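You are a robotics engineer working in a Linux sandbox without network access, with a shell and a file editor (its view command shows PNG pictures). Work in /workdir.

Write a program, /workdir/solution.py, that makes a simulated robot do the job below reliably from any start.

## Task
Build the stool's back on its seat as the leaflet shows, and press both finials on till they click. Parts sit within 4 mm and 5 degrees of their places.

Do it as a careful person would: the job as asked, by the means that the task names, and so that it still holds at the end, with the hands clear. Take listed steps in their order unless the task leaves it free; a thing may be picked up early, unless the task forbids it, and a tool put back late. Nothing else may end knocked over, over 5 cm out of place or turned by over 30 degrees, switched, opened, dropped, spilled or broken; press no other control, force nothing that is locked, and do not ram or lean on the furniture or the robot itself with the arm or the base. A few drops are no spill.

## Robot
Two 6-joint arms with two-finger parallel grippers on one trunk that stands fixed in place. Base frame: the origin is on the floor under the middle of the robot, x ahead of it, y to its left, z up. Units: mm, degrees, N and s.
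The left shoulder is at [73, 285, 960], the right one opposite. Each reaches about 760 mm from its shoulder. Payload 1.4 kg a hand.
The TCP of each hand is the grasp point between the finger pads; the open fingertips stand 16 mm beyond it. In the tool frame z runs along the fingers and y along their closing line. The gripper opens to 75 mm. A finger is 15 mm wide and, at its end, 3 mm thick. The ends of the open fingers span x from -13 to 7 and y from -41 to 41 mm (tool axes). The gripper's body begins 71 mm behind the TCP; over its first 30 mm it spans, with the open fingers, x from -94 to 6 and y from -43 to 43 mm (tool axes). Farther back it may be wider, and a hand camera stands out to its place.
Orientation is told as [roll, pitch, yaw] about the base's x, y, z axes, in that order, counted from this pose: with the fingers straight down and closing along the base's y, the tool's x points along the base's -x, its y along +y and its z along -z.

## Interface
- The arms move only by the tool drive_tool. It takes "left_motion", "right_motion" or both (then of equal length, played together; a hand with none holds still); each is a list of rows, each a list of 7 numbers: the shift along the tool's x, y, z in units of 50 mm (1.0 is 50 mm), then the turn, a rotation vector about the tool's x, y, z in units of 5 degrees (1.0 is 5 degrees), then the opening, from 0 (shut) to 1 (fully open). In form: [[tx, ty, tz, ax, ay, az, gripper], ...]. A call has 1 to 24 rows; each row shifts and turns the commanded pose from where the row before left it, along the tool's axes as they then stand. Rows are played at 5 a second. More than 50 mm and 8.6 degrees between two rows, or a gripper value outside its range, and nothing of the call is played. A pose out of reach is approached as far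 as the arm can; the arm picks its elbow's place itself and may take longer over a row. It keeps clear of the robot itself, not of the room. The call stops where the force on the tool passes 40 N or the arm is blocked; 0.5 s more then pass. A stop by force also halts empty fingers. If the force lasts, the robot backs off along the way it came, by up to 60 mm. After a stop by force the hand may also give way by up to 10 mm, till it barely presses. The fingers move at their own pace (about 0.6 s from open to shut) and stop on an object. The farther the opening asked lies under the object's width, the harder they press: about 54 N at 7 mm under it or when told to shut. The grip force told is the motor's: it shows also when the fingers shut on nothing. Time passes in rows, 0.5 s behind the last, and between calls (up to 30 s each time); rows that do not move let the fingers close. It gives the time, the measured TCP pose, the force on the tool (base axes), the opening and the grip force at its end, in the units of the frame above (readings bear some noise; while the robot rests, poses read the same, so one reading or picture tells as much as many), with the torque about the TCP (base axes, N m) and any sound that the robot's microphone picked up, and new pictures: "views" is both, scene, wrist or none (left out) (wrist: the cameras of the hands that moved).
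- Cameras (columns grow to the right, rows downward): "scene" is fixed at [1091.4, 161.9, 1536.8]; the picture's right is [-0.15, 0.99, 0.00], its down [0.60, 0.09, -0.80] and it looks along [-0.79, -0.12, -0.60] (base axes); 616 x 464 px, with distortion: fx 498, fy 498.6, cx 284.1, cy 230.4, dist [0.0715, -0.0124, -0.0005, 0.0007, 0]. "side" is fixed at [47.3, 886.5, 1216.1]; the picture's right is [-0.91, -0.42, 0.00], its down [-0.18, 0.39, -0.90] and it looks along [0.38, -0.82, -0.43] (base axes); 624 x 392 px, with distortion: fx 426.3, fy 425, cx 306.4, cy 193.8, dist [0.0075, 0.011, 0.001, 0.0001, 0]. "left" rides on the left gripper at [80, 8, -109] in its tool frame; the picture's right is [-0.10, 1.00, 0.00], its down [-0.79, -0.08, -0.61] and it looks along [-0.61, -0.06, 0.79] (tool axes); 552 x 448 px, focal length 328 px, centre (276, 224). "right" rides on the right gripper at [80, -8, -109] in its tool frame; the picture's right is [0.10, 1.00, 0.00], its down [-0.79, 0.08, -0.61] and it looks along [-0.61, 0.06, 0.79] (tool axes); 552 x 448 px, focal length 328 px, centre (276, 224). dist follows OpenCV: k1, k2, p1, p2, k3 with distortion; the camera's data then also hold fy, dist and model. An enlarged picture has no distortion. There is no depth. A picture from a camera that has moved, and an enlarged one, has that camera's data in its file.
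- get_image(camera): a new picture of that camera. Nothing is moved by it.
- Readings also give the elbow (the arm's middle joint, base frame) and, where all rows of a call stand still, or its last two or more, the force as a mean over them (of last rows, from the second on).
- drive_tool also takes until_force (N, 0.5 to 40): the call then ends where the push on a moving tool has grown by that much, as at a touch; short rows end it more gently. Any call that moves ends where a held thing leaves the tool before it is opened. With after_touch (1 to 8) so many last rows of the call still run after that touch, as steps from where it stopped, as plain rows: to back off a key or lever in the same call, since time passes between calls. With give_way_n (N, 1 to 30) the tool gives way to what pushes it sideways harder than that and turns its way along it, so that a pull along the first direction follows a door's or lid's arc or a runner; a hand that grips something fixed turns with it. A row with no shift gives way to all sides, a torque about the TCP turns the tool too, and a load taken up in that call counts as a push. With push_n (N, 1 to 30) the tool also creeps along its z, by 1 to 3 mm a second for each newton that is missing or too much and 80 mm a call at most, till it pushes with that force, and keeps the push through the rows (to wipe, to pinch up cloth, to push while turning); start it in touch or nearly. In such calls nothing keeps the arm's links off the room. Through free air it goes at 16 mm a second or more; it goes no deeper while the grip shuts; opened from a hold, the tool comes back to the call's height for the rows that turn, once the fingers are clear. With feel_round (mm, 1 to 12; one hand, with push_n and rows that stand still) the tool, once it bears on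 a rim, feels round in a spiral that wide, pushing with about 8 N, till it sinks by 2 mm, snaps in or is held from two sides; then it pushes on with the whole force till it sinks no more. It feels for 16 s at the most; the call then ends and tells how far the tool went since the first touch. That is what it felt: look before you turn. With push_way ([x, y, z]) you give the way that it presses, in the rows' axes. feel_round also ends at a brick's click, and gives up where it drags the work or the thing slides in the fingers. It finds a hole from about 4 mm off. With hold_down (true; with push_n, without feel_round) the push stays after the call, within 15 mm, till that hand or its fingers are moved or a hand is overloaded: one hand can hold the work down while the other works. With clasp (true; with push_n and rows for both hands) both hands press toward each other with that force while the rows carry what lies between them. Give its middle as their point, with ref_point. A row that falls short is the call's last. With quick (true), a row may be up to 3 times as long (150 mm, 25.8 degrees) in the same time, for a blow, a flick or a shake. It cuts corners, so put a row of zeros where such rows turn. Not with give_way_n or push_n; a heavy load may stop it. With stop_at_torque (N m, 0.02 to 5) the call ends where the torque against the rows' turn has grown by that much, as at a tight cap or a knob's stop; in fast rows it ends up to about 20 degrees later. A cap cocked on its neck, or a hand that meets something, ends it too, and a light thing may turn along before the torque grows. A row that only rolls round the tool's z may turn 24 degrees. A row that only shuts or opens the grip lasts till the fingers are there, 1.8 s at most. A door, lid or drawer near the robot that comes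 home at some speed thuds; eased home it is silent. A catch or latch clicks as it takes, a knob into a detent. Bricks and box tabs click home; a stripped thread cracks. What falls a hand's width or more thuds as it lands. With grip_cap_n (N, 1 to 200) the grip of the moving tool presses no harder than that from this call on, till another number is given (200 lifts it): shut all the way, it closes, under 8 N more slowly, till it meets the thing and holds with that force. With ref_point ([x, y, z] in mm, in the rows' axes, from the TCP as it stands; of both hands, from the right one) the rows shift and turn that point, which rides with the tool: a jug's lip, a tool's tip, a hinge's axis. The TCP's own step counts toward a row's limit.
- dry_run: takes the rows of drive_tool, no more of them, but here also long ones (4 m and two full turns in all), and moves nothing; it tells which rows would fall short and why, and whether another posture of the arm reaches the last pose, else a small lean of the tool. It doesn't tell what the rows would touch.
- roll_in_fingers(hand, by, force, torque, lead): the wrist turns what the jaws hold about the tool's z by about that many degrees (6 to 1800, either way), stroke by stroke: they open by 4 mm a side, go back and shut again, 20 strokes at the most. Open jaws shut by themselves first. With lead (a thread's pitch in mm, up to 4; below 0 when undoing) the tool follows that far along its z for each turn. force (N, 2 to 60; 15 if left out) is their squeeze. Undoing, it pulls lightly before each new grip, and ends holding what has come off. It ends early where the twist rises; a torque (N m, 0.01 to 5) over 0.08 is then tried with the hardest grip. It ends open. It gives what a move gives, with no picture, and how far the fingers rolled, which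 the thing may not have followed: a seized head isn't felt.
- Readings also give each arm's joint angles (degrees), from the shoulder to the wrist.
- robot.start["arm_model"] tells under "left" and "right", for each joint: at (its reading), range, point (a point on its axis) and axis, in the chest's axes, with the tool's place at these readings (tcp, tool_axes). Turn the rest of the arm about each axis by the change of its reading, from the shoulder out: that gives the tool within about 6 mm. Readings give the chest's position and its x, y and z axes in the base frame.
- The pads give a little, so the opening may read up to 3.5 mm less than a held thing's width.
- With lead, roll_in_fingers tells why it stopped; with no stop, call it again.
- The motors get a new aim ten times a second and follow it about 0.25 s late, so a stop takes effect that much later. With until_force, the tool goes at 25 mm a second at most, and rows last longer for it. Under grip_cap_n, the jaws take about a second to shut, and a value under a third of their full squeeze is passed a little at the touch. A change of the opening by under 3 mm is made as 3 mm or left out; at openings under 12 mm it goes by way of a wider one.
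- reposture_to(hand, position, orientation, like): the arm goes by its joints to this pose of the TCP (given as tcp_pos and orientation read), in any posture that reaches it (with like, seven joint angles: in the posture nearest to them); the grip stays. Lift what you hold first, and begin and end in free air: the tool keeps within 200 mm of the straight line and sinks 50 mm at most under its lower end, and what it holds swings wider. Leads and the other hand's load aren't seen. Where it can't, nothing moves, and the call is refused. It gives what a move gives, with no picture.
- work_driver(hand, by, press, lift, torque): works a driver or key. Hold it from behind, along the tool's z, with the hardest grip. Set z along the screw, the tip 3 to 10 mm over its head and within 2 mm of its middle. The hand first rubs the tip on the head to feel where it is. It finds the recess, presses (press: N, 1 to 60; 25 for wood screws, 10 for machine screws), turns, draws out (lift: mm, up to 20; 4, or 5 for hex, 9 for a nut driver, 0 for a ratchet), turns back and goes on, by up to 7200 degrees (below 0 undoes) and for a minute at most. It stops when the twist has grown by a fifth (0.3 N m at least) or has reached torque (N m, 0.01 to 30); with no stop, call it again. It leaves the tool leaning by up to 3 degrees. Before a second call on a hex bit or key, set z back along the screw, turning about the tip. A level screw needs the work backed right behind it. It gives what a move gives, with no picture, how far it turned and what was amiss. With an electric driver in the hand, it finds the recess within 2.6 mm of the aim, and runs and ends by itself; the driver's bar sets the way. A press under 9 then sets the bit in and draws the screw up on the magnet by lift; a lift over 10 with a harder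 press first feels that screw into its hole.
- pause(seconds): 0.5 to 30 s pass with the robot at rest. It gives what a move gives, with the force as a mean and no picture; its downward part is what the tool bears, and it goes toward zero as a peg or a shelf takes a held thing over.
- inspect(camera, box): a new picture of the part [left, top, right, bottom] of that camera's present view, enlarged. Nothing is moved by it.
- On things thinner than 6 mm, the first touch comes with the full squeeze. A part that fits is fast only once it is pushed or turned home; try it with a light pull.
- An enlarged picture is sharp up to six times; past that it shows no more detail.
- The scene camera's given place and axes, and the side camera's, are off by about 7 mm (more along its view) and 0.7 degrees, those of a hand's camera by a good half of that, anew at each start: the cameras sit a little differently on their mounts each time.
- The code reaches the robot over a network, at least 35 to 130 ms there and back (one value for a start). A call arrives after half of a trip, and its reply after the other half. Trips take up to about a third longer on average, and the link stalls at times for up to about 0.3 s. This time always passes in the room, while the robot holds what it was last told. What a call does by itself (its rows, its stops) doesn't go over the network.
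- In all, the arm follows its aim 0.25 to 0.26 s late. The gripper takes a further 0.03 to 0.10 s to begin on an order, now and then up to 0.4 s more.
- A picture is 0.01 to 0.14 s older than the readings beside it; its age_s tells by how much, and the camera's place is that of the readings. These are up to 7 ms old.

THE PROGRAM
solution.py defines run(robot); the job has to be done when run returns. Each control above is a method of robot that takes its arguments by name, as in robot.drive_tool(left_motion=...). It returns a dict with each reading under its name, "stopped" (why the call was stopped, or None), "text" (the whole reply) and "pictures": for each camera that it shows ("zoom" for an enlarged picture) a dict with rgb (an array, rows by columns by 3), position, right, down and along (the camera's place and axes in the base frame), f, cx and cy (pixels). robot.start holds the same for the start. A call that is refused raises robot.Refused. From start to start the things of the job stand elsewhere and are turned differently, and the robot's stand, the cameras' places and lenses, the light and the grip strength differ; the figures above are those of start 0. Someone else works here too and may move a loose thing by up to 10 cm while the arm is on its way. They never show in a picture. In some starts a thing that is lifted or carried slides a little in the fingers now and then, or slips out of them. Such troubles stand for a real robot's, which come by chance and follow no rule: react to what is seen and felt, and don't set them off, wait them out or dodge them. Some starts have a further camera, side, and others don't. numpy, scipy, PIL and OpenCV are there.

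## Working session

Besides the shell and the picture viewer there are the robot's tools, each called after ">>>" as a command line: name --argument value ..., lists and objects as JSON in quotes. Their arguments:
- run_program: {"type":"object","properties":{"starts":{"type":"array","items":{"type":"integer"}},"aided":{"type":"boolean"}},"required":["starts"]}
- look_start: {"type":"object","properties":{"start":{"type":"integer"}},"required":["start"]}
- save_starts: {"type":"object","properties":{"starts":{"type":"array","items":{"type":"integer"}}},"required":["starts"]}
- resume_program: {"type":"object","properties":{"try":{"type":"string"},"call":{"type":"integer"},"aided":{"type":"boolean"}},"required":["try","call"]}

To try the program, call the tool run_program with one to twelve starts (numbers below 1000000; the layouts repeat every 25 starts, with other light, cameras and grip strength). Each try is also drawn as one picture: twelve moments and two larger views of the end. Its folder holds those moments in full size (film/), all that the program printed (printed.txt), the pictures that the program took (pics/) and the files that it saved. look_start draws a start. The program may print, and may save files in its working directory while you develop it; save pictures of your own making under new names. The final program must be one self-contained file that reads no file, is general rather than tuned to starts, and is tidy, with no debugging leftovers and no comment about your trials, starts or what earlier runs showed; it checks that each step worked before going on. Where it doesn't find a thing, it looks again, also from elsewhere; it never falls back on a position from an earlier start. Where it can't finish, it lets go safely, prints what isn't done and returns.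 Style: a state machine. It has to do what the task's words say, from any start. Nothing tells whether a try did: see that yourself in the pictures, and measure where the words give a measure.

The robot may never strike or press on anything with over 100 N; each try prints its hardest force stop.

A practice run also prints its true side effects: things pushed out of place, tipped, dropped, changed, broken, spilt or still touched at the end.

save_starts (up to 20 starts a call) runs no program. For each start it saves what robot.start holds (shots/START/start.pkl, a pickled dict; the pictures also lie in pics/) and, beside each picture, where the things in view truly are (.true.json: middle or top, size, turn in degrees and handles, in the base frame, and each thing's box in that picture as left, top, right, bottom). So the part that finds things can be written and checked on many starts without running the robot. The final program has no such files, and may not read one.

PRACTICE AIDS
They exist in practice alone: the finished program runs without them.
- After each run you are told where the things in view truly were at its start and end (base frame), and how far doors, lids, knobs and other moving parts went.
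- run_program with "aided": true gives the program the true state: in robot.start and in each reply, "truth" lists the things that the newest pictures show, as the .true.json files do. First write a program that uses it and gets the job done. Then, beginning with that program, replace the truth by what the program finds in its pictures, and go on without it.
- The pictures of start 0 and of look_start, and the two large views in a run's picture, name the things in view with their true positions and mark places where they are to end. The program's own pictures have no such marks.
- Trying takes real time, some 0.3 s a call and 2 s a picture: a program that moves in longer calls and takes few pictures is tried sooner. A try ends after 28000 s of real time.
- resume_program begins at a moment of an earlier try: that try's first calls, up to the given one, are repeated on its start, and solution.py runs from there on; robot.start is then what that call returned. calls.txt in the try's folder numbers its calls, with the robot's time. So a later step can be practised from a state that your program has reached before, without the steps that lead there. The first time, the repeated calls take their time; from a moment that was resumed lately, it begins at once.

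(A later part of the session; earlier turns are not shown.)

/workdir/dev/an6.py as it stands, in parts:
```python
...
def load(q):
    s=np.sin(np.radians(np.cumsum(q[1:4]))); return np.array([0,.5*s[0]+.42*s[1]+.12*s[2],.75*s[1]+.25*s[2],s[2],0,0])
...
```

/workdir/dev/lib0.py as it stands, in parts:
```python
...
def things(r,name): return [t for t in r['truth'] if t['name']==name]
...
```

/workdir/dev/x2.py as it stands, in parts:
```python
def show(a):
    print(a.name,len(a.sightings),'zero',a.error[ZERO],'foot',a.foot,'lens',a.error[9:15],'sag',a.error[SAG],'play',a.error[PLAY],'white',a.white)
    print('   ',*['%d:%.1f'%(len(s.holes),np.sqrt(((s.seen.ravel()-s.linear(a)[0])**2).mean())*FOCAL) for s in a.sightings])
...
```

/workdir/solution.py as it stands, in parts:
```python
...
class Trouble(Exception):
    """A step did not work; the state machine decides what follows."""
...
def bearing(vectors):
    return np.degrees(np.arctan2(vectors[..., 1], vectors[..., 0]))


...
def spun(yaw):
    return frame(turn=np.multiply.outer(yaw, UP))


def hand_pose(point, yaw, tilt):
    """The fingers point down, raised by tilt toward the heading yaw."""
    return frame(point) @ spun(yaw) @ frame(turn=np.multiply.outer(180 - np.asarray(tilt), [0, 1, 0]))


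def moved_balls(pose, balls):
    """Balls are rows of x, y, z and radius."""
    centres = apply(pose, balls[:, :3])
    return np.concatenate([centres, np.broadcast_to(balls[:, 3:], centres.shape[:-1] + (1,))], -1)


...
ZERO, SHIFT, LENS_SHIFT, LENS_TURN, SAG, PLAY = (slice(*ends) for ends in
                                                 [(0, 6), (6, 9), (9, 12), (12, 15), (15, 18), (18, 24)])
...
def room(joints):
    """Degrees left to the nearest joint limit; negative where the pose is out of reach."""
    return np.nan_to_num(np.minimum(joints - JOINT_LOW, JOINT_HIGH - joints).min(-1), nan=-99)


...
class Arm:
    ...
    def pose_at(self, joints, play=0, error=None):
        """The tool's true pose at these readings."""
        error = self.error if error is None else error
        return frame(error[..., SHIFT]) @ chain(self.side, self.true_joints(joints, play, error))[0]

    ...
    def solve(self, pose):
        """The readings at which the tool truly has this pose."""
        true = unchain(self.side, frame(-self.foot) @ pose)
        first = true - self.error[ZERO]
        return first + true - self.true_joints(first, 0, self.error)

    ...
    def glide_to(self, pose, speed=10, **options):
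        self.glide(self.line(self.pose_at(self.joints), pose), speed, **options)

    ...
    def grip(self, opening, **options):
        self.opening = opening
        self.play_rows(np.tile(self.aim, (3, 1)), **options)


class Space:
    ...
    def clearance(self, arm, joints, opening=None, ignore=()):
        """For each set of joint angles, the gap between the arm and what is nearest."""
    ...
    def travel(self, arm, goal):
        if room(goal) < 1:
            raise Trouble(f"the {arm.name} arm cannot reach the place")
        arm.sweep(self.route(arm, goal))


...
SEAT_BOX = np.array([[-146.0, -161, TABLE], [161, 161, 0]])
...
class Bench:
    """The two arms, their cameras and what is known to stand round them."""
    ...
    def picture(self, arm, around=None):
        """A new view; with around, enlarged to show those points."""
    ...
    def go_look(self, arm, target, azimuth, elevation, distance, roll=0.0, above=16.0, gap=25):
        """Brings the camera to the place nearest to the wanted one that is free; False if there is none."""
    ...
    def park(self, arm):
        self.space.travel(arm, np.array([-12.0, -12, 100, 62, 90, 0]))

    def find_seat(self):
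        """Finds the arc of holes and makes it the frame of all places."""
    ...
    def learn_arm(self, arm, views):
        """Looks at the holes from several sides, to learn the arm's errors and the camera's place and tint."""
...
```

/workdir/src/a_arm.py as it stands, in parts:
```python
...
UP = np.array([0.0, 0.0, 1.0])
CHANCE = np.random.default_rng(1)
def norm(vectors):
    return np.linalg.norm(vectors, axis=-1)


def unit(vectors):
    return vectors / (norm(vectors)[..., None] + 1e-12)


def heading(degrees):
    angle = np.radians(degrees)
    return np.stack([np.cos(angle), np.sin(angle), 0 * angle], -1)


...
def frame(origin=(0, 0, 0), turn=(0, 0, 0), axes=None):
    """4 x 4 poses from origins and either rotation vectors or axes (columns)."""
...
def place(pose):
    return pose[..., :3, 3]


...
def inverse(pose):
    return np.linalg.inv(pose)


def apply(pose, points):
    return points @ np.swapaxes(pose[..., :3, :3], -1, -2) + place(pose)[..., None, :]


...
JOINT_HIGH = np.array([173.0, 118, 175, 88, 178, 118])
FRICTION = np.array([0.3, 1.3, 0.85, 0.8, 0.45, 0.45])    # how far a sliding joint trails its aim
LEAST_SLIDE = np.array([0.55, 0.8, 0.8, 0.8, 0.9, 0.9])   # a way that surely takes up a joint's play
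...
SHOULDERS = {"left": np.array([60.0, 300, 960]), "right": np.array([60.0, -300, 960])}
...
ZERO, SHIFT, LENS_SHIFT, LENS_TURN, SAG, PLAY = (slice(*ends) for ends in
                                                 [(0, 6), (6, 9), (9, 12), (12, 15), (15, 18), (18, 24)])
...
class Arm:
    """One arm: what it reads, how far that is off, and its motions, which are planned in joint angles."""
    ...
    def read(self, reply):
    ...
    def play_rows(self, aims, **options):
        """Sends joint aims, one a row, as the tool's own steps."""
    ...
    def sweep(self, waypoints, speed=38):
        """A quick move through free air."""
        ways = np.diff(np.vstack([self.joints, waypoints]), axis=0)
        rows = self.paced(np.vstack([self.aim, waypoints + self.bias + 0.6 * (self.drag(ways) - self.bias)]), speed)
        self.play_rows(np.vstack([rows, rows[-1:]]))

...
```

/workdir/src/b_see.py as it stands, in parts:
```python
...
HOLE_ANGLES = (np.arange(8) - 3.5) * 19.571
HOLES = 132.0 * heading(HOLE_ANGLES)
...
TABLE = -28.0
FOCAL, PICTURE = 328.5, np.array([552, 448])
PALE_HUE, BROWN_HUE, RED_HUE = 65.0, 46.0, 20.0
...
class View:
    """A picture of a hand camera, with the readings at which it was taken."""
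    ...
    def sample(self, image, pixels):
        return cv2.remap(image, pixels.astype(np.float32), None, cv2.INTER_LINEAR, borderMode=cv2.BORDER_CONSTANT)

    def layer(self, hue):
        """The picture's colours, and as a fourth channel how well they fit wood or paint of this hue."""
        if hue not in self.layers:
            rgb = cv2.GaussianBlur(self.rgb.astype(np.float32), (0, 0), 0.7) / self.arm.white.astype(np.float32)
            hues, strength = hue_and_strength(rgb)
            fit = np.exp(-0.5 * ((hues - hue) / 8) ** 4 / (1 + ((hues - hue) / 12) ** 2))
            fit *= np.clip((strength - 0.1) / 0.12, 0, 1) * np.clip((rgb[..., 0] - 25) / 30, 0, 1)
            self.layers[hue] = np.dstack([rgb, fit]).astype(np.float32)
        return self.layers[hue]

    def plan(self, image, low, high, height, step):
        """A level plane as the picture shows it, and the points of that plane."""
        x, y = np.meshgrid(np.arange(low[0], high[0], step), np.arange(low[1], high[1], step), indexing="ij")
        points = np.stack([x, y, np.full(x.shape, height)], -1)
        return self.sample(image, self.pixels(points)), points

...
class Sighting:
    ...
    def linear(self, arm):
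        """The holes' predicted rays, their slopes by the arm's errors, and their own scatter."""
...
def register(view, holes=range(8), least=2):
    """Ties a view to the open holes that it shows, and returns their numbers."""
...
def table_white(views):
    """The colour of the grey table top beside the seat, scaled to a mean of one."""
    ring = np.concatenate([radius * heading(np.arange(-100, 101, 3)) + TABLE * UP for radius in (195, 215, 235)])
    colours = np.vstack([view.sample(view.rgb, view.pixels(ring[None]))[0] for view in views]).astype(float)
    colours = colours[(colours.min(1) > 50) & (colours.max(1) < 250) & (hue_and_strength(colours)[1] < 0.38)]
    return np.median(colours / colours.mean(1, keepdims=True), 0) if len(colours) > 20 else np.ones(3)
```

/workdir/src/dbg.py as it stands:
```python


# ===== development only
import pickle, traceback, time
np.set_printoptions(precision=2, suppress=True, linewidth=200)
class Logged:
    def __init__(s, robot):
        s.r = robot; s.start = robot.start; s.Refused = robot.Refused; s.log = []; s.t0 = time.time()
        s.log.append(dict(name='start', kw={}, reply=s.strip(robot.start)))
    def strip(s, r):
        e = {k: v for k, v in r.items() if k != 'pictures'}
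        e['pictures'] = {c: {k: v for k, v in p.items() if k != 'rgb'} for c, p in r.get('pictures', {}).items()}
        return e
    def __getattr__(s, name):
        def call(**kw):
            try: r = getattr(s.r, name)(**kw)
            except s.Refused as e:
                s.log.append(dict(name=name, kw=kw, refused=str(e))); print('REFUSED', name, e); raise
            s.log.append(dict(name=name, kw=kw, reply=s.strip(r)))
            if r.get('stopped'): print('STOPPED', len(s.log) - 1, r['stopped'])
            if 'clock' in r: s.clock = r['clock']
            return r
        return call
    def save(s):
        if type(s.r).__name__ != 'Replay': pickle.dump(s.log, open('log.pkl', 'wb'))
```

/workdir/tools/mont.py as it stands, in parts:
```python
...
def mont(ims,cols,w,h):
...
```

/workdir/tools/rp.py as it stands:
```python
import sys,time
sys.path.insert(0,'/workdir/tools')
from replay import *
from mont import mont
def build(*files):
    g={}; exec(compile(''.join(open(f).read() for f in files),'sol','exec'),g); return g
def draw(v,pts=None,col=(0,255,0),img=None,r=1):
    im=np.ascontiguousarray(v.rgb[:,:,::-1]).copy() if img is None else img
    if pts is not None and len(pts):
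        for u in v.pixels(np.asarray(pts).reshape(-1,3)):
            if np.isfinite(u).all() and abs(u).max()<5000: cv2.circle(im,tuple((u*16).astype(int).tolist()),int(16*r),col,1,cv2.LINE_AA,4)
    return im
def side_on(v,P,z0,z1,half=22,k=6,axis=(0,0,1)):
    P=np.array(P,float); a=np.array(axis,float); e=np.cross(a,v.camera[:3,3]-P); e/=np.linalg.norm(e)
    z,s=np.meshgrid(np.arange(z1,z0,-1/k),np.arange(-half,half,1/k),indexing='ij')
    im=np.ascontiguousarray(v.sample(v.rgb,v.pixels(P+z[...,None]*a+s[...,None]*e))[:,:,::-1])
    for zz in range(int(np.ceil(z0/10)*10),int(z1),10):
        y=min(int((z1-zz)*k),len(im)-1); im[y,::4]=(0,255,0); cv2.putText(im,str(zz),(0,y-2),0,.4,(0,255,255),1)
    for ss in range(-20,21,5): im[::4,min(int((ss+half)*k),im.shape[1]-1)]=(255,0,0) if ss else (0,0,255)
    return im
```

View /workdir/tmp/a.png

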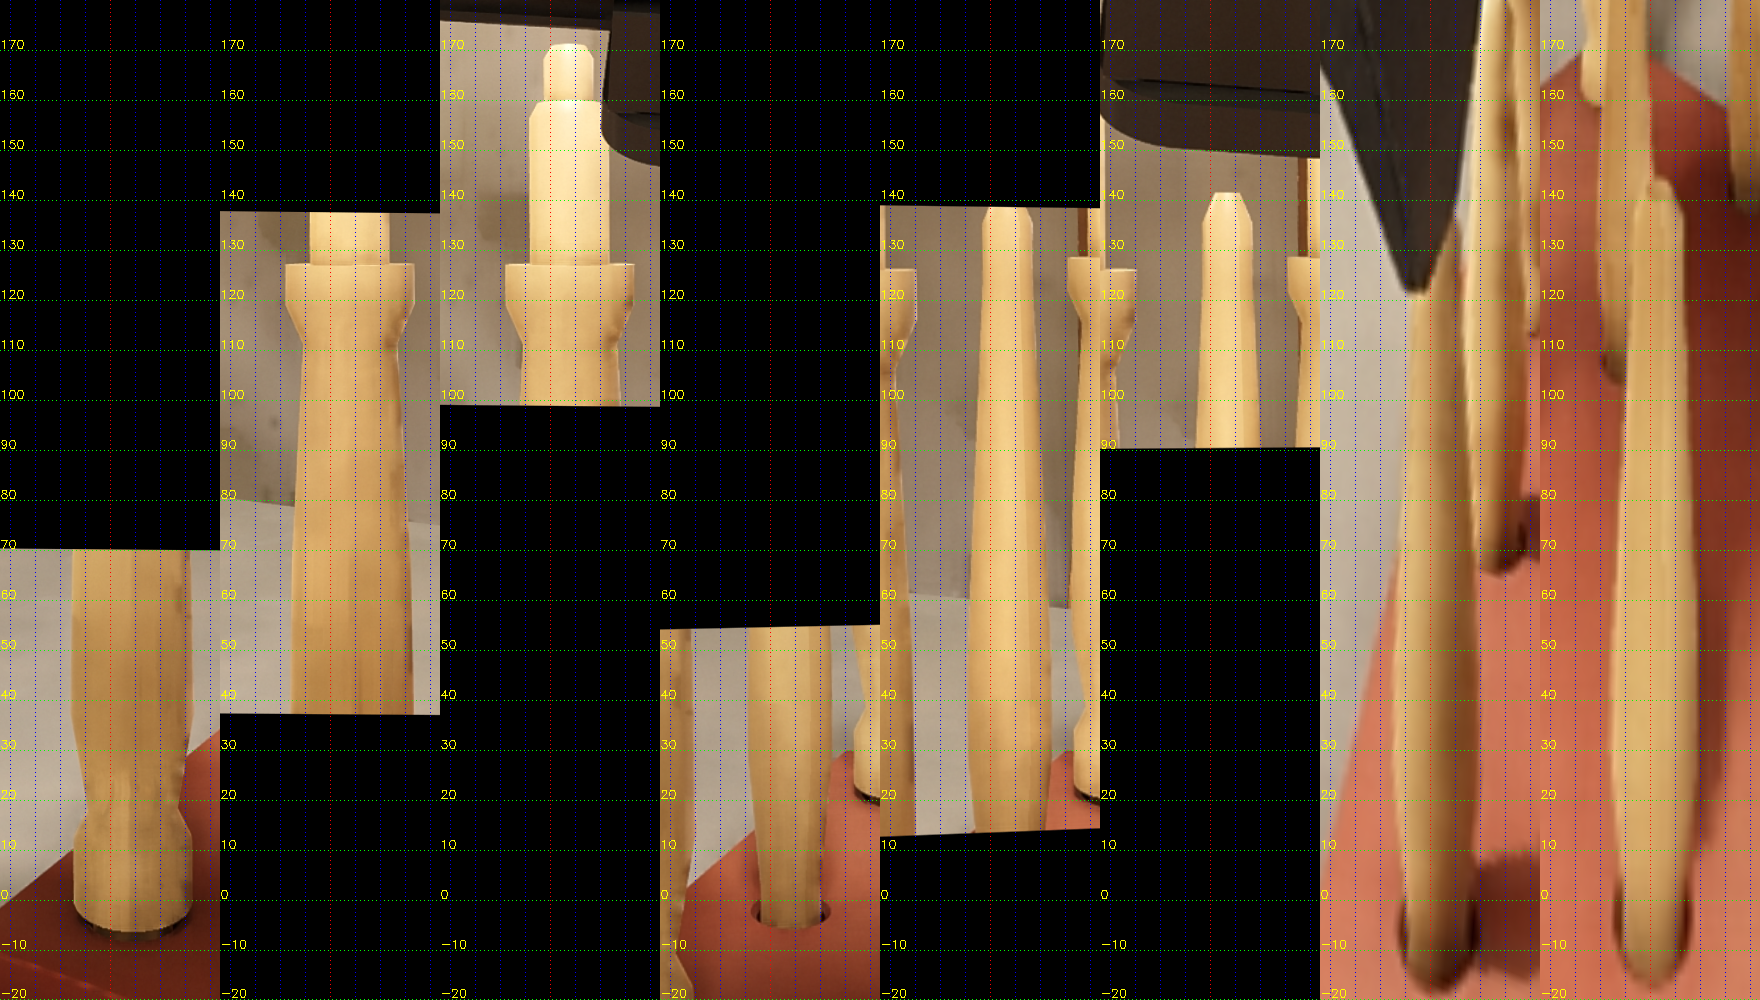

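```bash
cd /workdir; cat > src/c_parts.py <<'E'


# ------------------------------------------------------------------------------------------- parts

class Part:
    """A part's shape: points on its edges, each with the normals of the two faces that meet there."""

    def __init__(self, name, hue, edges, balls):
        self.name, self.hue, self.balls = name, hue, np.array(balls, float)
        self.points, self.first, self.second = np.moveaxis(np.array(edges), 1, 0)

    def outline(self, eye):
        """The edge points on the outline as seen from eye (in the part's frame), and their outward normals."""
        first, second = ((normals * (eye - self.points)).sum(1) for normals in (self.first, self.second))
        edge = first * second < 0
        normals = self.first * abs(second)[:, None] + self.second * abs(first)[:, None]
        return self.points[edge], unit(normals[edge])


def turned_part(name, profile, spacing):
    """A part turned on a lathe, from its heights and radii; the origin is the middle of its lower end."""
    profile = np.array(profile, float)
    corners = np.vstack([[0, 0], profile, [profile[-1, 0], 0]])
    faces = unit(np.diff(corners, axis=0)) * [1, -1]

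    def normal(face, angle):
        return face[0] * heading(angle) + face[1] * UP

    edges = []
    for start, end, face in zip(corners[:-1], corners[1:], faces):
        count = round(norm(end - start) / spacing) * (face[0] > 0.3)
        for height, radius in start + np.outer((np.arange(count) + 0.5) / max(count, 1), end - start):
            edges += [(radius * heading(a) + height * UP, normal(face, a - 5), normal(face, a + 5))
                      for a in np.arange(0, 360, 10)]
    for (height, radius), below, above in zip(profile, faces[:-1], faces[1:]):
        if below[0] * above[1] > below[1] * above[0]:
            edges += [(radius * heading(a) + height * UP, normal(below, a), normal(above, a))
                      for a in np.linspace(0, 360, int(2 * np.pi * radius / 2.0), endpoint=False)]
    widest = profile[:, 1].max()
    heights = np.linspace(profile[0, 1], profile[-1, 0] - profile[-1, 1], int(profile[-1, 0] / widest) + 1)
    balls = [[0, 0, height, np.interp(height + np.array([-4, 0, 4]), *profile.T).max()] for height in heights]
    part = Part(name, PALE_HUE, edges, balls)
    part.length, part.width = profile[-1, 0], 2 * widest
    return part


SPINDLE = turned_part("spindle", [(0, 3.5), (5, 6), (22, 6), (52, 8.4), (78, 8.4), (158, 5), (164, 2.75)], 5)
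POST = turned_part("post", [(0, 6), (4, 8), (22, 8), (22, 12), (36, 12), (42.5, 9.5), (59, 12), (88, 12), (134, 9.5),
                            (142, 13), (150, 13), (150, 8), (180, 8), (183, 6.5), (183, 5), (191, 5), (194, 3.5)], 5)
RACK_TOP, RACK_FLOOR, HOLE_FLOOR = -3.0, -23.0, -22.0


def edge_scores(view, part, poses, points, normals, reach):
    """How well the picture shows an edge of this part at each point, for each pose; and where it is hidden."""
    local = (inverse(view.camera) @ poses).astype(np.float32)
    spots, turned = apply(local, points.astype(np.float32)), normals.astype(np.float32) @ local[:, :3, :3].transpose(0, 2, 1)
    tangents = spots[..., :2] / np.maximum(spots[..., 2:], 1)
    pixels, outward = tangents * view.focal + view.centre, unit(turned[..., :2] - tangents * turned[..., 2:])
    deep, inner, outer, far = (view.sample(view.layer(part.hue), pixels + way * outward)
                               for way in (-reach - 1.5, -reach, reach, reach + 1.5))
    step = np.log((inner[..., :3] + 12) / (outer[..., :3] + 12))
    mean = step.mean(-1, keepdims=True)
    contrast = np.sqrt(0.3 * mean[..., 0] ** 2 + 1.5 * ((step - mean) ** 2).sum(-1))
    hidden = (deep[..., 0] < 70) & (deep[..., 0] - deep[..., 2] < 12)
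    scores = np.sqrt(deep[..., 3]) * (0.7 * contrast / (contrast + 0.12) + 0.3 * (1 - far[..., 3]))
    return np.where(hidden, 0.3, scores), hidden


def fit(part, views, pose, spread, about=None, keep=None, rounds=22):
    """The pose near this one whose outline the views show best, and the share of the outline that they show.

    spread is the doubt in shift and turn along the axes of the frame about; keep picks the points to use.
    """
    about = frame(place(pose)) if about is None else about
    spread = np.array(spread, float)

    def posed(changes):
        return about @ frame(changes[:, :3] * spread[:3], changes[:, 3:] * spread[3:]) @ inverse(about) @ pose

    def outlines(best):
        for view in views:
            points, normals = part.outline(place(inverse(best) @ view.camera))
            wanted = np.ones(len(points), bool) if keep is None else keep(apply(best, points))
            pixels = view.pixels(apply(best, points))
            wanted &= ((pixels > 0) & (pixels < view.rgb.shape[1::-1])).all(1)
            if wanted.sum() > 5:
                yield view, points[wanted], normals[wanted]

    trials = np.vstack([np.zeros(6), 1.2 * CHANCE.normal(size=(1200, 6))]) * (spread > 0)
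    for number, reach in enumerate(np.geomspace(3.5, 1.0, rounds)):
        if number % 6 == 0:
            shown = list(outlines(posed(trials[:1])[0]))
        poses, worth = posed(trials), -0.25 * (trials ** 2).sum(1)
        for view, points, normals in shown:
            worth += edge_scores(view, part, poses, points, normals, reach)[0].sum(1)
        elite = trials[np.argsort(-worth)[:max(12, 40 - 2 * number)]]
        a, b, c = elite[CHANCE.integers(len(elite), size=(3, 130))]
        noise = CHANCE.normal(size=a.shape) * (CHANCE.random(a.shape) < 0.35) * 0.6 * 0.85 ** number
        trials = np.vstack([elite, a + CHANCE.uniform(0, 0.9, (len(a), 1)) * (b - c) + noise * (spread > 0)])
    best = posed(trials[:4].mean(0)[None])
    results = [edge_scores(view, part, best, points, normals, 1.3) for view, points, normals in outlines(best[0])]
    seen = np.concatenate([scores[~hidden] for scores, hidden in results] + [np.zeros(3)])
    return best[0], (seen > 0.45).mean()


def above(height):
    return lambda points: points[:, 2] > height


def lean(pose):
    return np.degrees(np.arccos(np.clip(pose[2, 2], -1, 1)))


def peaks(image, least, apart):
    """The local maxima of an image that reach least, highest first."""
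    tops = np.argwhere((image >= least) & (image == cv2.dilate(image, np.ones((apart, apart)))))
    return [tuple(top) for top in tops[np.argsort(-image[tuple(tops.T)])]]


def find_pegs(views, low, high):
    """The spindles and posts that stand between two corners, as pairs of part and pose."""
    columns = []
    for height in np.arange(12, 130, 13):
        plans = [view.plan(view.layer(PALE_HUE), low, high, height, 2.0) for view in views]
        pale = [np.where(plan[..., 0] < 50, 0.5, plan[..., 3]) for plan, _ in plans]
        columns.append(np.prod(np.array(pale) + 0.05, 0) ** (1.5 / len(views)))
    standing, points = cv2.GaussianBlur(np.mean(columns, 0).astype(np.float32), (0, 0), 1.5), plans[0][1]
    pegs = []
    for spot in peaks(standing, 0.45, 15)[:14]:
        foot = frame(np.r_[points[spot][:2], RACK_FLOOR])
        trials = [fit(part, views, foot, [3, 3, 1, 0.8, 0.8, 0], keep=above(RACK_TOP + 3), rounds=12) + (part,)
                  for part in (SPINDLE, POST)]
        pegs.append(max(trials, key=lambda trial: trial[1]))
    return [(part, pose, quality) for pose, quality, part in sorted(pegs, key=lambda peg: -peg[1])]
E
python - <<'E'
s=open('/workdir/src/a_arm.py').read()
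s=s.replace("FRICTION = np.array([0.3, 1.3, 0.85, 0.8, 0.45, 0.45])  ","FRICTION = np.array([0.22, 1.25, 0.65, 0.75, 0.55, 0.55])")
s=s.replace("        self.play_rows(np.vstack([rows, rows[-1:]]))","        self.play_rows(rows)\n        self.read(self.robot.pause(seconds=1.0))")
open('/workdir/src/a_arm.py','w').write(s)
E
cat >> tools/rp.py <<'E'
def outline(g,v,part,pose,img=None,col=(0,255,0),r=0.8):
    p,n=part.outline(g['place'](g['inverse'](pose)@v.camera)); return draw(v,g['apply'](pose,p),col,img,r)
E
cat > dev/t3.py <<'E'
import sys,json; sys.path.insert(0,'tools')
from rp import *
g=build('src/a_arm.py','src/b_see.py','src/c_parts.py','src/d_job.py','src/dbg.py','dev/x2.py'); globals().update(g)
ims=[]
for st,c,lens in [(7,[404,100,768],[-2.77,2.64,-2.27]),(0,[354,50,768],[-1.2,2.3,3])]:
    class R_: start=pickle.load(open(f'shots/{st}/start.pkl','rb'))
    R=Arm(R_,'right'); R.expected[SHIFT]=R.error[SHIFT]=SHOULDERS['right']-c; R.expected[LENS_SHIFT]=lens; R.spread[LENS_SHIFT]=.7
    def V(f):
        p=json.load(open(f[:-3]+'json')); p['rgb']=cv2.imread(f)[:,:,::-1].copy(); return View(R,p)
    vs=[V(f) for f in sorted(glob.glob(f'runs/010_start{st}/pics/*_right.png'))[1:]]
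    for v in vs: register(v)
    R.white=table_white(vs[:5]); t=time.time(); P=find_pegs(vs[5:8],(-100,-470),(220,-190)); print(time.time()-t)
    for part,pose,q in P: print(part.name,place(pose),'%.1f %.2f'%(lean(pose),q))
    for v in vs[5:8]:
        im=draw(v)
        for part,pose,q in P: outline(g,v,part,pose,im,(0,255,0) if q>.5 else (0,0,255),.4)
        ims.append((im,''))
    ims.append((cv2.cvtColor((vs[6].layer(PALE_HUE)[...,3]*255).astype(np.uint8),cv2.COLOR_GRAY2BGR),''))
cv2.imwrite('tmp/a.png',mont(ims,4,480,390))
E
rm -f tmp/a.png; python dev/t3.py
```

```text
3.3987765312194824
spindle [  55.05 -391.46  -23.76] 0.7 0.95
spindle [ 125.93 -320.28  -23.83] 1.1 0.78
spindle [ -16.08 -320.12  -23.43] 0.6 0.74
spindle [  53.87 -320.49  -22.66] 0.5 0.61
spindle [ -15.76 -250.19  -22.02] 0.4 0.60
post [ 123.9  -391.02  -22.07] 0.6 0.59
post [ 123.66 -246.88  -24.73] 2.1 0.54
spindle [  52.99 -246.96  -23.56] 1.7 0.53
3.465536594390869
spindle [  55.46 -392.06  -23.97] 0.7 0.85
spindle [ -16.   -321.65  -21.75] 0.8 0.80
post [ 122.72 -391.84  -21.44] 0.6 0.77
spindle [ 125.42 -320.78  -23.6 ] 0.7 0.75
post [ 123.56 -247.86  -25.39] 1.4 0.68
spindle [ -15.67 -250.8   -21.98] 0.3 0.64
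spindle [  55.04 -321.24  -21.99] 1.0 0.61
spindle [  54.72 -249.92  -22.2 ] 0.7 0.57
```

View /workdir/tmp/a.png

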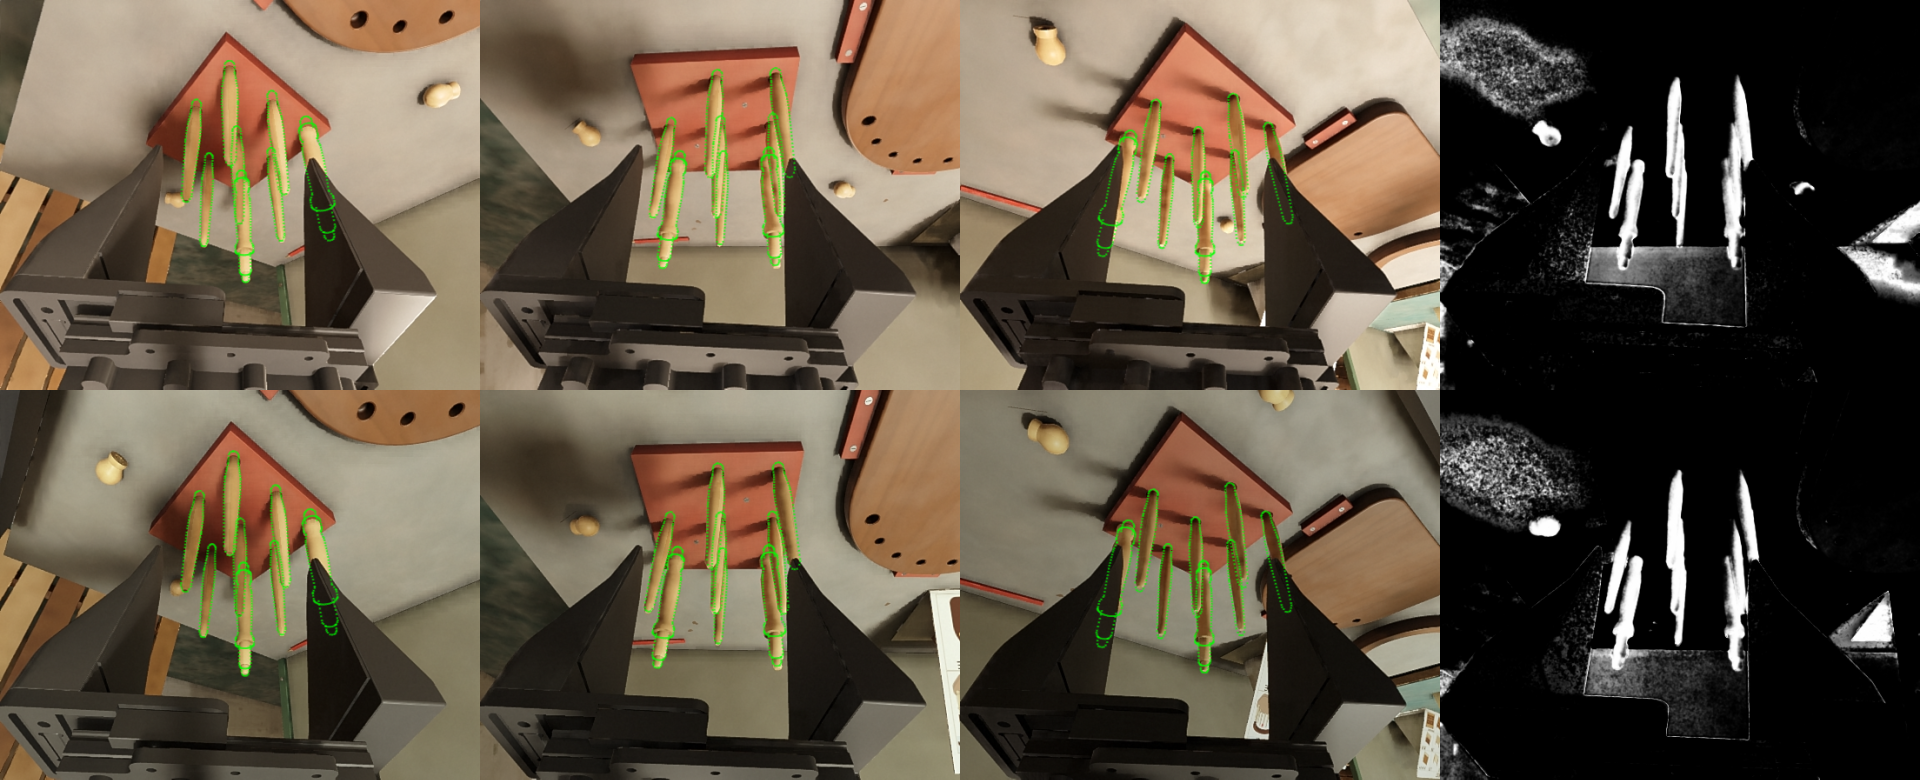

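```bash
cd /workdir; sed -i 's/np.clip((strength - 0.1) \/ 0.12, 0, 1)/np.clip((strength - 0.15) \/ 0.12, 0, 1)/' src/b_see.py
cat > src/e_pegs.py <<'E'


class PegWork:
    """Takes the spindles and posts from the rack and stands them in the seat, with the right hand."""

    GRIP_HEIGHT = {"spindle": 67.0, "post": 73.0}
    HOVER = 7.0

    def __init__(self, bench):
        self.bench, self.space, self.arm, self.helper = bench, bench.space, bench.right, bench.left
        self.loose, self.standing = {}, {}
        self.held = None

    def open_holes(self):
        return [hole for hole in range(8) if hole not in self.standing]

    def note(self, name, part, pose):
        self.space.things[name] = moved_balls(pose, part.balls)

    def survey(self, middle):
        views = []
        for azimuth in (155, 205, 118):
            if self.bench.go_look(self.arm, middle + 40 * UP, azimuth, 50, 400, above=17):
                views.append(self.bench.picture(self.arm))
                register(views[-1])
        for number, (part, pose, quality) in enumerate(find_pegs(views, middle - 150, middle + 150)):
            if quality > 0.4:
                self.loose[f"peg {number}"] = part, frame(np.r_[place(pose)[:2], RACK_FLOOR])
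                self.note(f"peg {number}", *self.loose[f"peg {number}"])
        return views

    def grasps(self, part, foot, tilts, rise):
        """Hand poses on a peg that stands at foot which the arm can take, each with its cost."""
        point = foot + self.GRIP_HEIGHT[part.name] * UP
        swings, tilts = (grid.ravel() for grid in np.meshgrid(np.arange(-50, 51, 5), tilts))
        poses = hand_pose(point, bearing(point - self.arm.foot) + swings, tilts)
        joints = self.arm.solve(np.array([poses, frame(rise * UP) @ poses, poses @ frame([0, 0, -45])]))
        good = room(joints).min(0) > 4
        if not good.any():
            return []
        gaps = self.space.clearance(self.arm, joints[:, good], part.width + 26).min(0)
        costs = (swings[good] / 30) ** 2 + ((tilts[good] - 56) / 6) ** 2 + (np.minimum(gaps - 12, 0) / 3) ** 2
        return [option for option, gap in zip(zip(costs, tilts[good], poses[good]), gaps) if gap > 2]

    def pick(self, hole):
        arm, part = self.arm, POST if hole in (0, 7) else SPINDLE
        at_hole = {}
        for cost, tilt, _ in self.grasps(part, HOLES[hole] + HOLE_FLOOR * UP, np.arange(50, 67, 2), 55):
            at_hole[tilt] = min(cost, at_hole.get(tilt, np.inf))
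        options = [(cost + at_hole[tilt] + norm(place(pose) - arm.foot) / 300, name, grasp)
                   for name, (kind, pose) in self.loose.items() if kind is part
                   for cost, tilt, grasp in self.grasps(part, place(pose), list(at_hole), 40)]
        if not options:
            raise Trouble(f"no {part.name} can be reached")
        _, name, grasp = min(options, key=lambda option: option[0])
        pose = self.loose[name][1]
        arm.opening = part.width + 26
        self.space.travel(arm, arm.solve(grasp @ frame([0, 0, -50])))
        view = self.bench.picture(arm)
        facing = frame(place(pose) + 60 * UP) @ spun(bearing(grasp[:3, 2]))
        seen, quality = fit(part, [view], pose, [1.5, 4, 1, 1, 0.6, 0], facing, above(RACK_TOP + 3))
        if quality < 0.4:
            raise Trouble(f"the {part.name} is not where it stood")
        height = np.array([[0, 0, self.GRIP_HEIGHT[part.name]]])
        grasp = frame((apply(seen, height) - apply(pose, height))[0] * [1, 1, 0]) @ grasp
        arm.glide_to(grasp @ frame([0, 0, -12]), 16)
        arm.approach(grasp, -12 * grasp[:3, 2], 2.0, tries=2)
        arm.grip(0)
        if abs(arm.width - (16 if part is SPINDLE else 23)) > 4.5:
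            raise Trouble(f"the {part.name} was not gripped")
        self.held = part, inverse(arm.pose) @ frame(apply(arm.pose, np.zeros((1, 3)))[0] - height[0])
        del self.loose[name], self.space.things[name]
        arm.load = moved_balls(self.held[1], part.balls)
        arm.glide_to(frame(42 * UP) @ arm.pose_at(arm.joints), 7)

    def upright(self, tip, yaw):
        """The hand's pose, near the heading yaw, in which the held peg stands upright on tip."""
        in_hand = self.held[1]
        pose = frame(tip) @ inverse(in_hand)
        return frame(tip) @ spun(yaw - bearing(pose[:3, 2])) @ inverse(in_hand)

    def measure(self, hole, spread):
        """Finds the held peg against its hole with both cameras, and notes how it sits in the hand."""
        arm, (part, in_hand) = self.arm, self.held
        guess = arm.pose_at(arm.joints) @ in_hand
        around = np.vstack([HOLES[hole] - 15 * UP, apply(guess, part.balls[:, :3])])
        views = [self.bench.picture(arm), self.bench.picture(self.helper, around)]
        for view in views:
            register(view, self.open_holes(), least=1)
        guess = arm.pose_at(arm.joints) @ in_hand
        pose, quality = fit(part, views, guess, spread, frame(place(arm.pose)) @ spun(bearing(arm.pose[:3, 2])))
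        if quality < 0.4:
            raise Trouble(f"the held {part.name} is not seen")
        self.held = part, inverse(arm.pose_at(arm.joints)) @ pose
        arm.load = moved_balls(self.held[1], part.balls)
        return pose

    def insert(self, hole):
        arm, part = self.arm, self.held[0]
        yaws = bearing(HOLES[hole] - arm.foot) + np.array(sorted(range(-50, 51, 5), key=abs))
        joints = arm.solve(np.array([[self.upright(HOLES[hole] + z * UP, yaw) for yaw in yaws] for z in (30, HOLE_FLOOR)]))
        good = room(joints).min(0) > 4
        gaps = self.space.clearance(arm, joints[:, good], part.width + 26, ignore=["seat"]).min(0)
        yaw = yaws[good][np.argmax(np.minimum(gaps, 12))]
        self.space.travel(arm, arm.solve(self.upright(HOLES[hole] + 28 * UP, yaw)))
        self.bench.go_look(self.helper, HOLES[hole] + 45 * UP, max(yaw + 112, HOLE_ANGLES[hole] + 122) if hole < 6 else yaw + 112, 22, 290, above=12)
        self.measure(hole, [4, 1.5, 4, 1, 3, 0])
        for _ in range(4):
            hover = self.upright(HOLES[hole] + self.HOVER * UP, yaw)
            arm.approach(hover, 20 * UP, 0.9, place(self.held[1]))
            pose = self.measure(hole, [1.5, 1.2, 1.5, 0.5, 1, 0])
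            if norm((place(pose) - HOLES[hole])[:2]) < 1.3 and lean(pose) < 1.5:
                break
        arm.glide_to(self.upright(HOLES[hole] + HOLE_FLOOR * UP, yaw), 4)
        print('down', place(arm.pose_at(arm.joints) @ self.held[1]) - HOLES[hole], arm.force, arm.width)
        arm.grip(part.width + 26)
        self.held, arm.load = None, np.zeros((0, 4))
        arm.glide_to(arm.pose_at(arm.joints) @ frame([0, 0, -50]), 14)
        pose = frame(HOLES[hole] + HOLE_FLOOR * UP)
        views = [self.bench.picture(arm), self.bench.picture(self.helper, apply(pose, part.balls[:, :3]))]
        pose, quality = fit(part, views, pose, [1, 1, 5, 1.5, 1.5, 0], frame(HOLES[hole]), above(2))
        print('RESULT', hole, place(pose) - HOLES[hole], 'lean %.1f q %.2f' % (lean(pose), quality))
        self.standing[hole] = pose
        self.note(f"hole {hole}", part, pose)
E
cat >> src/dbg.py <<'E'
def show(a):
    print(a.name,len(a.sightings),'zero',a.error[ZERO],'foot',a.foot,'lens',a.error[9:15],'sag',a.error[SAG],'white',a.white)
    print('   ',*['%d:%.1f'%(len(s.holes),np.sqrt(((s.seen.ravel()-s.linear(a)[0])**2).mean())*FOCAL) for s in a.sightings])
FITS=[]
_fit=fit
def fit(part,views,pose,spread,*a,**k):
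    r=_fit(part,views,pose,spread,*a,**k)
    if k.get('rounds',22)>=20: print('  fit',part.name,'#%d'%(len(views[0].arm.robot.log)-1),place(r[0]),'moved',place(r[0])-place(pose),'axis',np.degrees(r[0][:2,2]),'q %.2f'%r[1])
    if KEEP: FITS.append((part,views,pose,r,len(views[0].arm.robot.log)-1,[v.camera for v in views]))
    return r
KEEP=False
_approach=Arm.approach
def approach(s,pose,back,tolerance=1.0,point=(0,0,0),tries=3):
    n=len(s.robot.log); _approach(s,pose,back,tolerance,point,tries)
    print('  approach',s.name,len(s.robot.log)-n,'miss',(apply(s.pose_at(s.joints),np.array([point]))-apply(pose,np.array([point])))[0],'bias',s.bias)
Arm.approach=approach
E
cat > dev/x3.py <<'E'
def run(robot):
    robot=Logged(robot)
    try:
        b=Bench(robot); L,R=b.left,b.right
        v=b.find_seat(); print('seat',SHOULDERS['left']-L.foot)
        b.space.boxes['seat']=SEAT_BOX
        b.space.boxes['unseen']=np.array([[-600,-1200,TABLE],[900,-215,175]])
        b.learn_arm(L,[v]); show(L); b.park(L)
        b.learn_arm(R,[]); show(R)
        p=PegWork(b); p.survey(np.array([55.,-320,0])); print([(k.name,place(P)[:2]) for k,P in p.loose.values()])
        del b.space.boxes['unseen']; b.space.boxes['rack']=np.array([[-45,-420,TABLE],[155,-220,RACK_TOP]])
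        for hole in (6,5,4,3,2,1,7,0):
            print('HOLE',hole,robot.clock); p.pick(hole); print('  width',R.width,'tilt',lean(R.pose)); p.insert(hole)
        show(R);show(L)
        print('clock',robot.clock)
    except Exception: traceback.print_exc(file=__import__('sys').stdout)
    finally: robot.save()
E
cat > tools/b.sh <<'E'
cd /workdir; cat src/[a-y]_*.py src/dbg.py "$@" > solution.py; python -m py_compile solution.py
E
sh tools/b.sh dev/x3.py
```

```text
(no output)
```

>>> run_program --starts '[13]' --aided true

```text
start 13: the program ran to its end; ended at 173 s after 93 calls; force stops 0; side effects: ws spindle6 is still touched; ws spindle6 does not stay where it was left; picture: runs/013_start13/film.png
truly, at the start (base frame, mm): back post middle [575.0, -290.0, 842.0], turned -90.0 degrees; spindle middle [505.0, -150.0, 827.0], turned -90.0 degrees; spindle middle [435.0, -220.0, 827.0], turned -90.0 degrees; spindle middle [505.0, -220.0, 827.0], turned -90.0 degrees; spindle middle [505.0, -290.0, 827.0], turned -90.0 degrees; spindle middle [575.0, -220.0, 827.0], turned -90.0 degrees; spindle middle [435.0, -150.0, 827.0], turned -90.0 degrees; back post middle [575.0, -150.0, 842.0], turned -90.0 degrees; back rail middle [449.0, 456.0, 756.0], turned 118.0 degrees; ball finial middle [336.0, -244.0, 754.0], turned -146.0 degrees; ball finial middle [290.0, -130.0, 754.0], turned -95.0 degrees; stool seat middle [457.0, 100.0, 754.0], turned -90.0 degrees
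truly, at the end (base frame, mm): back post middle [575.0, -290.0, 842.0], turned -90.0 degrees; spindle middle [505.0, -150.0, 827.0], turned -90.0 degrees; spindle middle [537.0, 199.0, 830.0], turned -55.0 degrees; spindle middle [505.0, -220.0, 827.0], turned -90.0 degrees; spindle middle [505.0, -290.0, 827.0], turned -90.0 degrees; spindle middle [575.0, -220.0, 827.0], turned -90.0 degrees; spindle middle [563.0, 166.0, 862.0], turned -67.0 degrees; back post middle [575.0, -150.0, 842.0], turned -90.0 degrees; back rail middle [449.0, 456.0, 756.0], turned 118.0 degrees; ball finial middle [334.0, -242.0, 754.0], turned 170.0 degrees; ball finial middle [290.0, -130.0, 754.0], turned -95.0 degrees; stool seat middle [457.0, 100.0, 754.0], turned -90.0 degrees; leaflet middle [757.0, 435.0, 873.0], turned -83.0 degrees
.08 0.99 0.92]
    8:0.4 8:0.6 8:0.5 8:0.4 6:0.5 5:0.9
right 6 zero [-0.61  0.94 -0.14  2.21  0.19 -2.46] foot [-389.07 -398.2   197.5 ] lens [ 4.3  -1.83 -6.08  0.5  -0.01  0.12] sag [-0.03 -0.28  0.2 ] white [1.03 1.01 0.96]
    8:0.9 8:0.9 7:1.2 8:1.0 8:1.2 5:1.4
[('spindle', array([ -18.94, -322.61])), ('spindle', array([  52.4, -393.4])), ('spindle', array([ 123.19, -322.46])), ('spindle', array([  50.64, -252.3 ])), ('spindle', array([ -20.1 , -252.45])), ('spindle', array([  51.84, -322.36])), ('post', array([ 122.44, -391.33])), ('post', array([ 122.71, -253.46]))]
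HOLE 6 74.9
  fit spindle #50 [ -17.66 -323.09  -23.84] moved [ 1.28 -0.48 -0.84] axis [-0.07  1.07] q 0.63
  approach right 2 miss [-0.85 -1.4  -0.87] bias [ 0.33 -0.3  -0.12 -0.46  0.18  0.28]
  width 15.6 tilt 123.53203816466588
  fit spindle #61 [ 85.54 100.72  39.16] moved [ 0.2  -1.14  4.12] axis [ 0.47 -1.51] q 0.54
  approach right 3 miss [-0.53  0.95  2.17] bias [ 0.1   0.32 -0.24 -0.4   0.27  0.17]
  fit spindle #66 [ 84.44 101.01   8.76] moved [-1.45  0.12 -0.26] axis [-0.25  0.23] q 0.55
  approach right 1 miss [-0.09  0.12  0.22] bias [ 0.08  0.45 -0.52 -0.15  0.26  0.26]
  fit spindle #69 [86.63 99.45  7.68] moved [-0.38  0.34  0.4 ] axis [-0.17  0.42] q 0.56
down [  1.02  -0.23 -19.65] [-0.2  -0.29  2.52] 15.6
  fit spindle #74 [ 87.66  99.73 -23.96] moved [ 0.94  0.22 -1.96] axis [-0.21  0.27] q 0.61
RESULT 6 [  0.94   0.22 -23.96] lean 0.3 q 0.61
HOLE 5 133.0
  fit spindle #77 [ -18.46 -252.66  -23.12] moved [ 1.64 -0.21 -0.12] axis [-0.25  1.08] q 0.45
  approach right 2 miss [ 0.82 -0.44  0.06] bias [ 0.36  0.11  0.15 -1.18  0.32  0.23]
  width 15.4 tilt 121.25887027000024
  fit spindle #88 [114.68  68.82  34.3 ] moved [1.63 0.1  3.01] axis [ 0.11 -1.6 ] q 0.40
  approach right 3 miss [0.6  2.14 4.58] bias [ 0.15  0.18  0.42 -0.83  0.43  0.13]
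  fit spindle #93 [112.76  67.44  11.57] moved [-2.68  0.33 -0.67] axis [ 0.41 -0.11] q 0.39
Traceback (most recent call last):
  File "solution.py", line 1007, in run
    print('HOLE',hole,robot.clock); p.pick(hole); print('  width',R.width,'tilt',lean(R.pose)); p.insert(hole)
                                                                                                ~~~~~~~~^^^^^^
  File "solution.py", line 940, in insert
    pose = self.measure(hole, [1.5, 1.2, 1.5, 0.5, 1, 0])
  File "solution.py", line 922, in measure
    raise Trouble(f"the held {part.name} is not seen")
<run_path>.Trouble: the held spindle is not seen
```

```bash
cd /workdir; head -40 runs/013_start13/printed.txt
```

```text
seat [462.34 101.4  769.69]
left 6 zero [-0.81  0.02 -0.84  0.11 -1.08  0.95] foot [-399.06  200.42  189.87] lens [-0.11  1.3  -0.72 -0.49 -0.08 -0.  ] sag [ 0.07 -0.23 -0.01] white [1.08 0.99 0.92]
    8:0.4 8:0.6 8:0.5 8:0.4 6:0.5 5:0.9
right 6 zero [-0.61  0.94 -0.14  2.21  0.19 -2.46] foot [-389.07 -398.2   197.5 ] lens [ 4.3  -1.83 -6.08  0.5  -0.01  0.12] sag [-0.03 -0.28  0.2 ] white [1.03 1.01 0.96]
    8:0.9 8:0.9 7:1.2 8:1.0 8:1.2 5:1.4
[('spindle', array([ -18.94, -322.61])), ('spindle', array([  52.4, -393.4])), ('spindle', array([ 123.19, -322.46])), ('spindle', array([  50.64, -252.3 ])), ('spindle', array([ -20.1 , -252.45])), ('spindle', array([  51.84, -322.36])), ('post', array([ 122.44, -391.33])), ('post', array([ 122.71, -253.46]))]
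HOLE 6 74.9
  fit spindle #50 [ -17.66 -323.09  -23.84] moved [ 1.28 -0.48 -0.84] axis [-0.07  1.07] q 0.63
  approach right 2 miss [-0.85 -1.4  -0.87] bias [ 0.33 -0.3  -0.12 -0.46  0.18  0.28]
  width 15.6 tilt 123.53203816466588
  fit spindle #61 [ 85.54 100.72  39.16] moved [ 0.2  -1.14  4.12] axis [ 0.47 -1.51] q 0.54
  approach right 3 miss [-0.53  0.95  2.17] bias [ 0.1   0.32 -0.24 -0.4   0.27  0.17]
  fit spindle #66 [ 84.44 101.01   8.76] moved [-1.45  0.12 -0.26] axis [-0.25  0.23] q 0.55
  approach right 1 miss [-0.09  0.12  0.22] bias [ 0.08  0.45 -0.52 -0.15  0.26  0.26]
  fit spindle #69 [86.63 99.45  7.68] moved [-0.38  0.34  0.4 ] axis [-0.17  0.42] q 0.56
down [  1.02  -0.23 -19.65] [-0.2  -0.29  2.52] 15.6
  fit spindle #74 [ 87.66  99.73 -23.96] moved [ 0.94  0.22 -1.96] axis [-0.21  0.27] q 0.61
RESULT 6 [  0.94   0.22 -23.96] lean 0.3 q 0.61
HOLE 5 133.0
  fit spindle #77 [ -18.46 -252.66  -23.12] moved [ 1.64 -0.21 -0.12] axis [-0.25  1.08] q 0.45
  approach right 2 miss [ 0.82 -0.44  0.06] bias [ 0.36  0.11  0.15 -1.18  0.32  0.23]
  width 15.4 tilt 121.25887027000024
  fit spindle #88 [114.68  68.82  34.3 ] moved [1.63 0.1  3.01] axis [ 0.11 -1.6 ] q 0.40
  approach right 3 miss [0.6  2.14 4.58] bias [ 0.15  0.18  0.42 -0.83  0.43  0.13]
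  fit spindle #93 [112.76  67.44  11.57] moved [-2.68  0.33 -0.67] axis [ 0.41 -0.11] q 0.39
Traceback (most recent call last):
  File "solution.py", line 1007, in run
    print('HOLE',hole,robot.clock); p.pick(hole); print('  width',R.width,'tilt',lean(R.pose)); p.insert(hole)
                                                                                                ~~~~~~~~^^^^^^
  File "solution.py", line 940, in insert
    pose = self.measure(hole, [1.5, 1.2, 1.5, 0.5, 1, 0])
  File "solution.py", line 922, in measure
    raise Trouble(f"the held {part.name} is not seen")
<run_path>.Trouble: the held spindle is not seen
```

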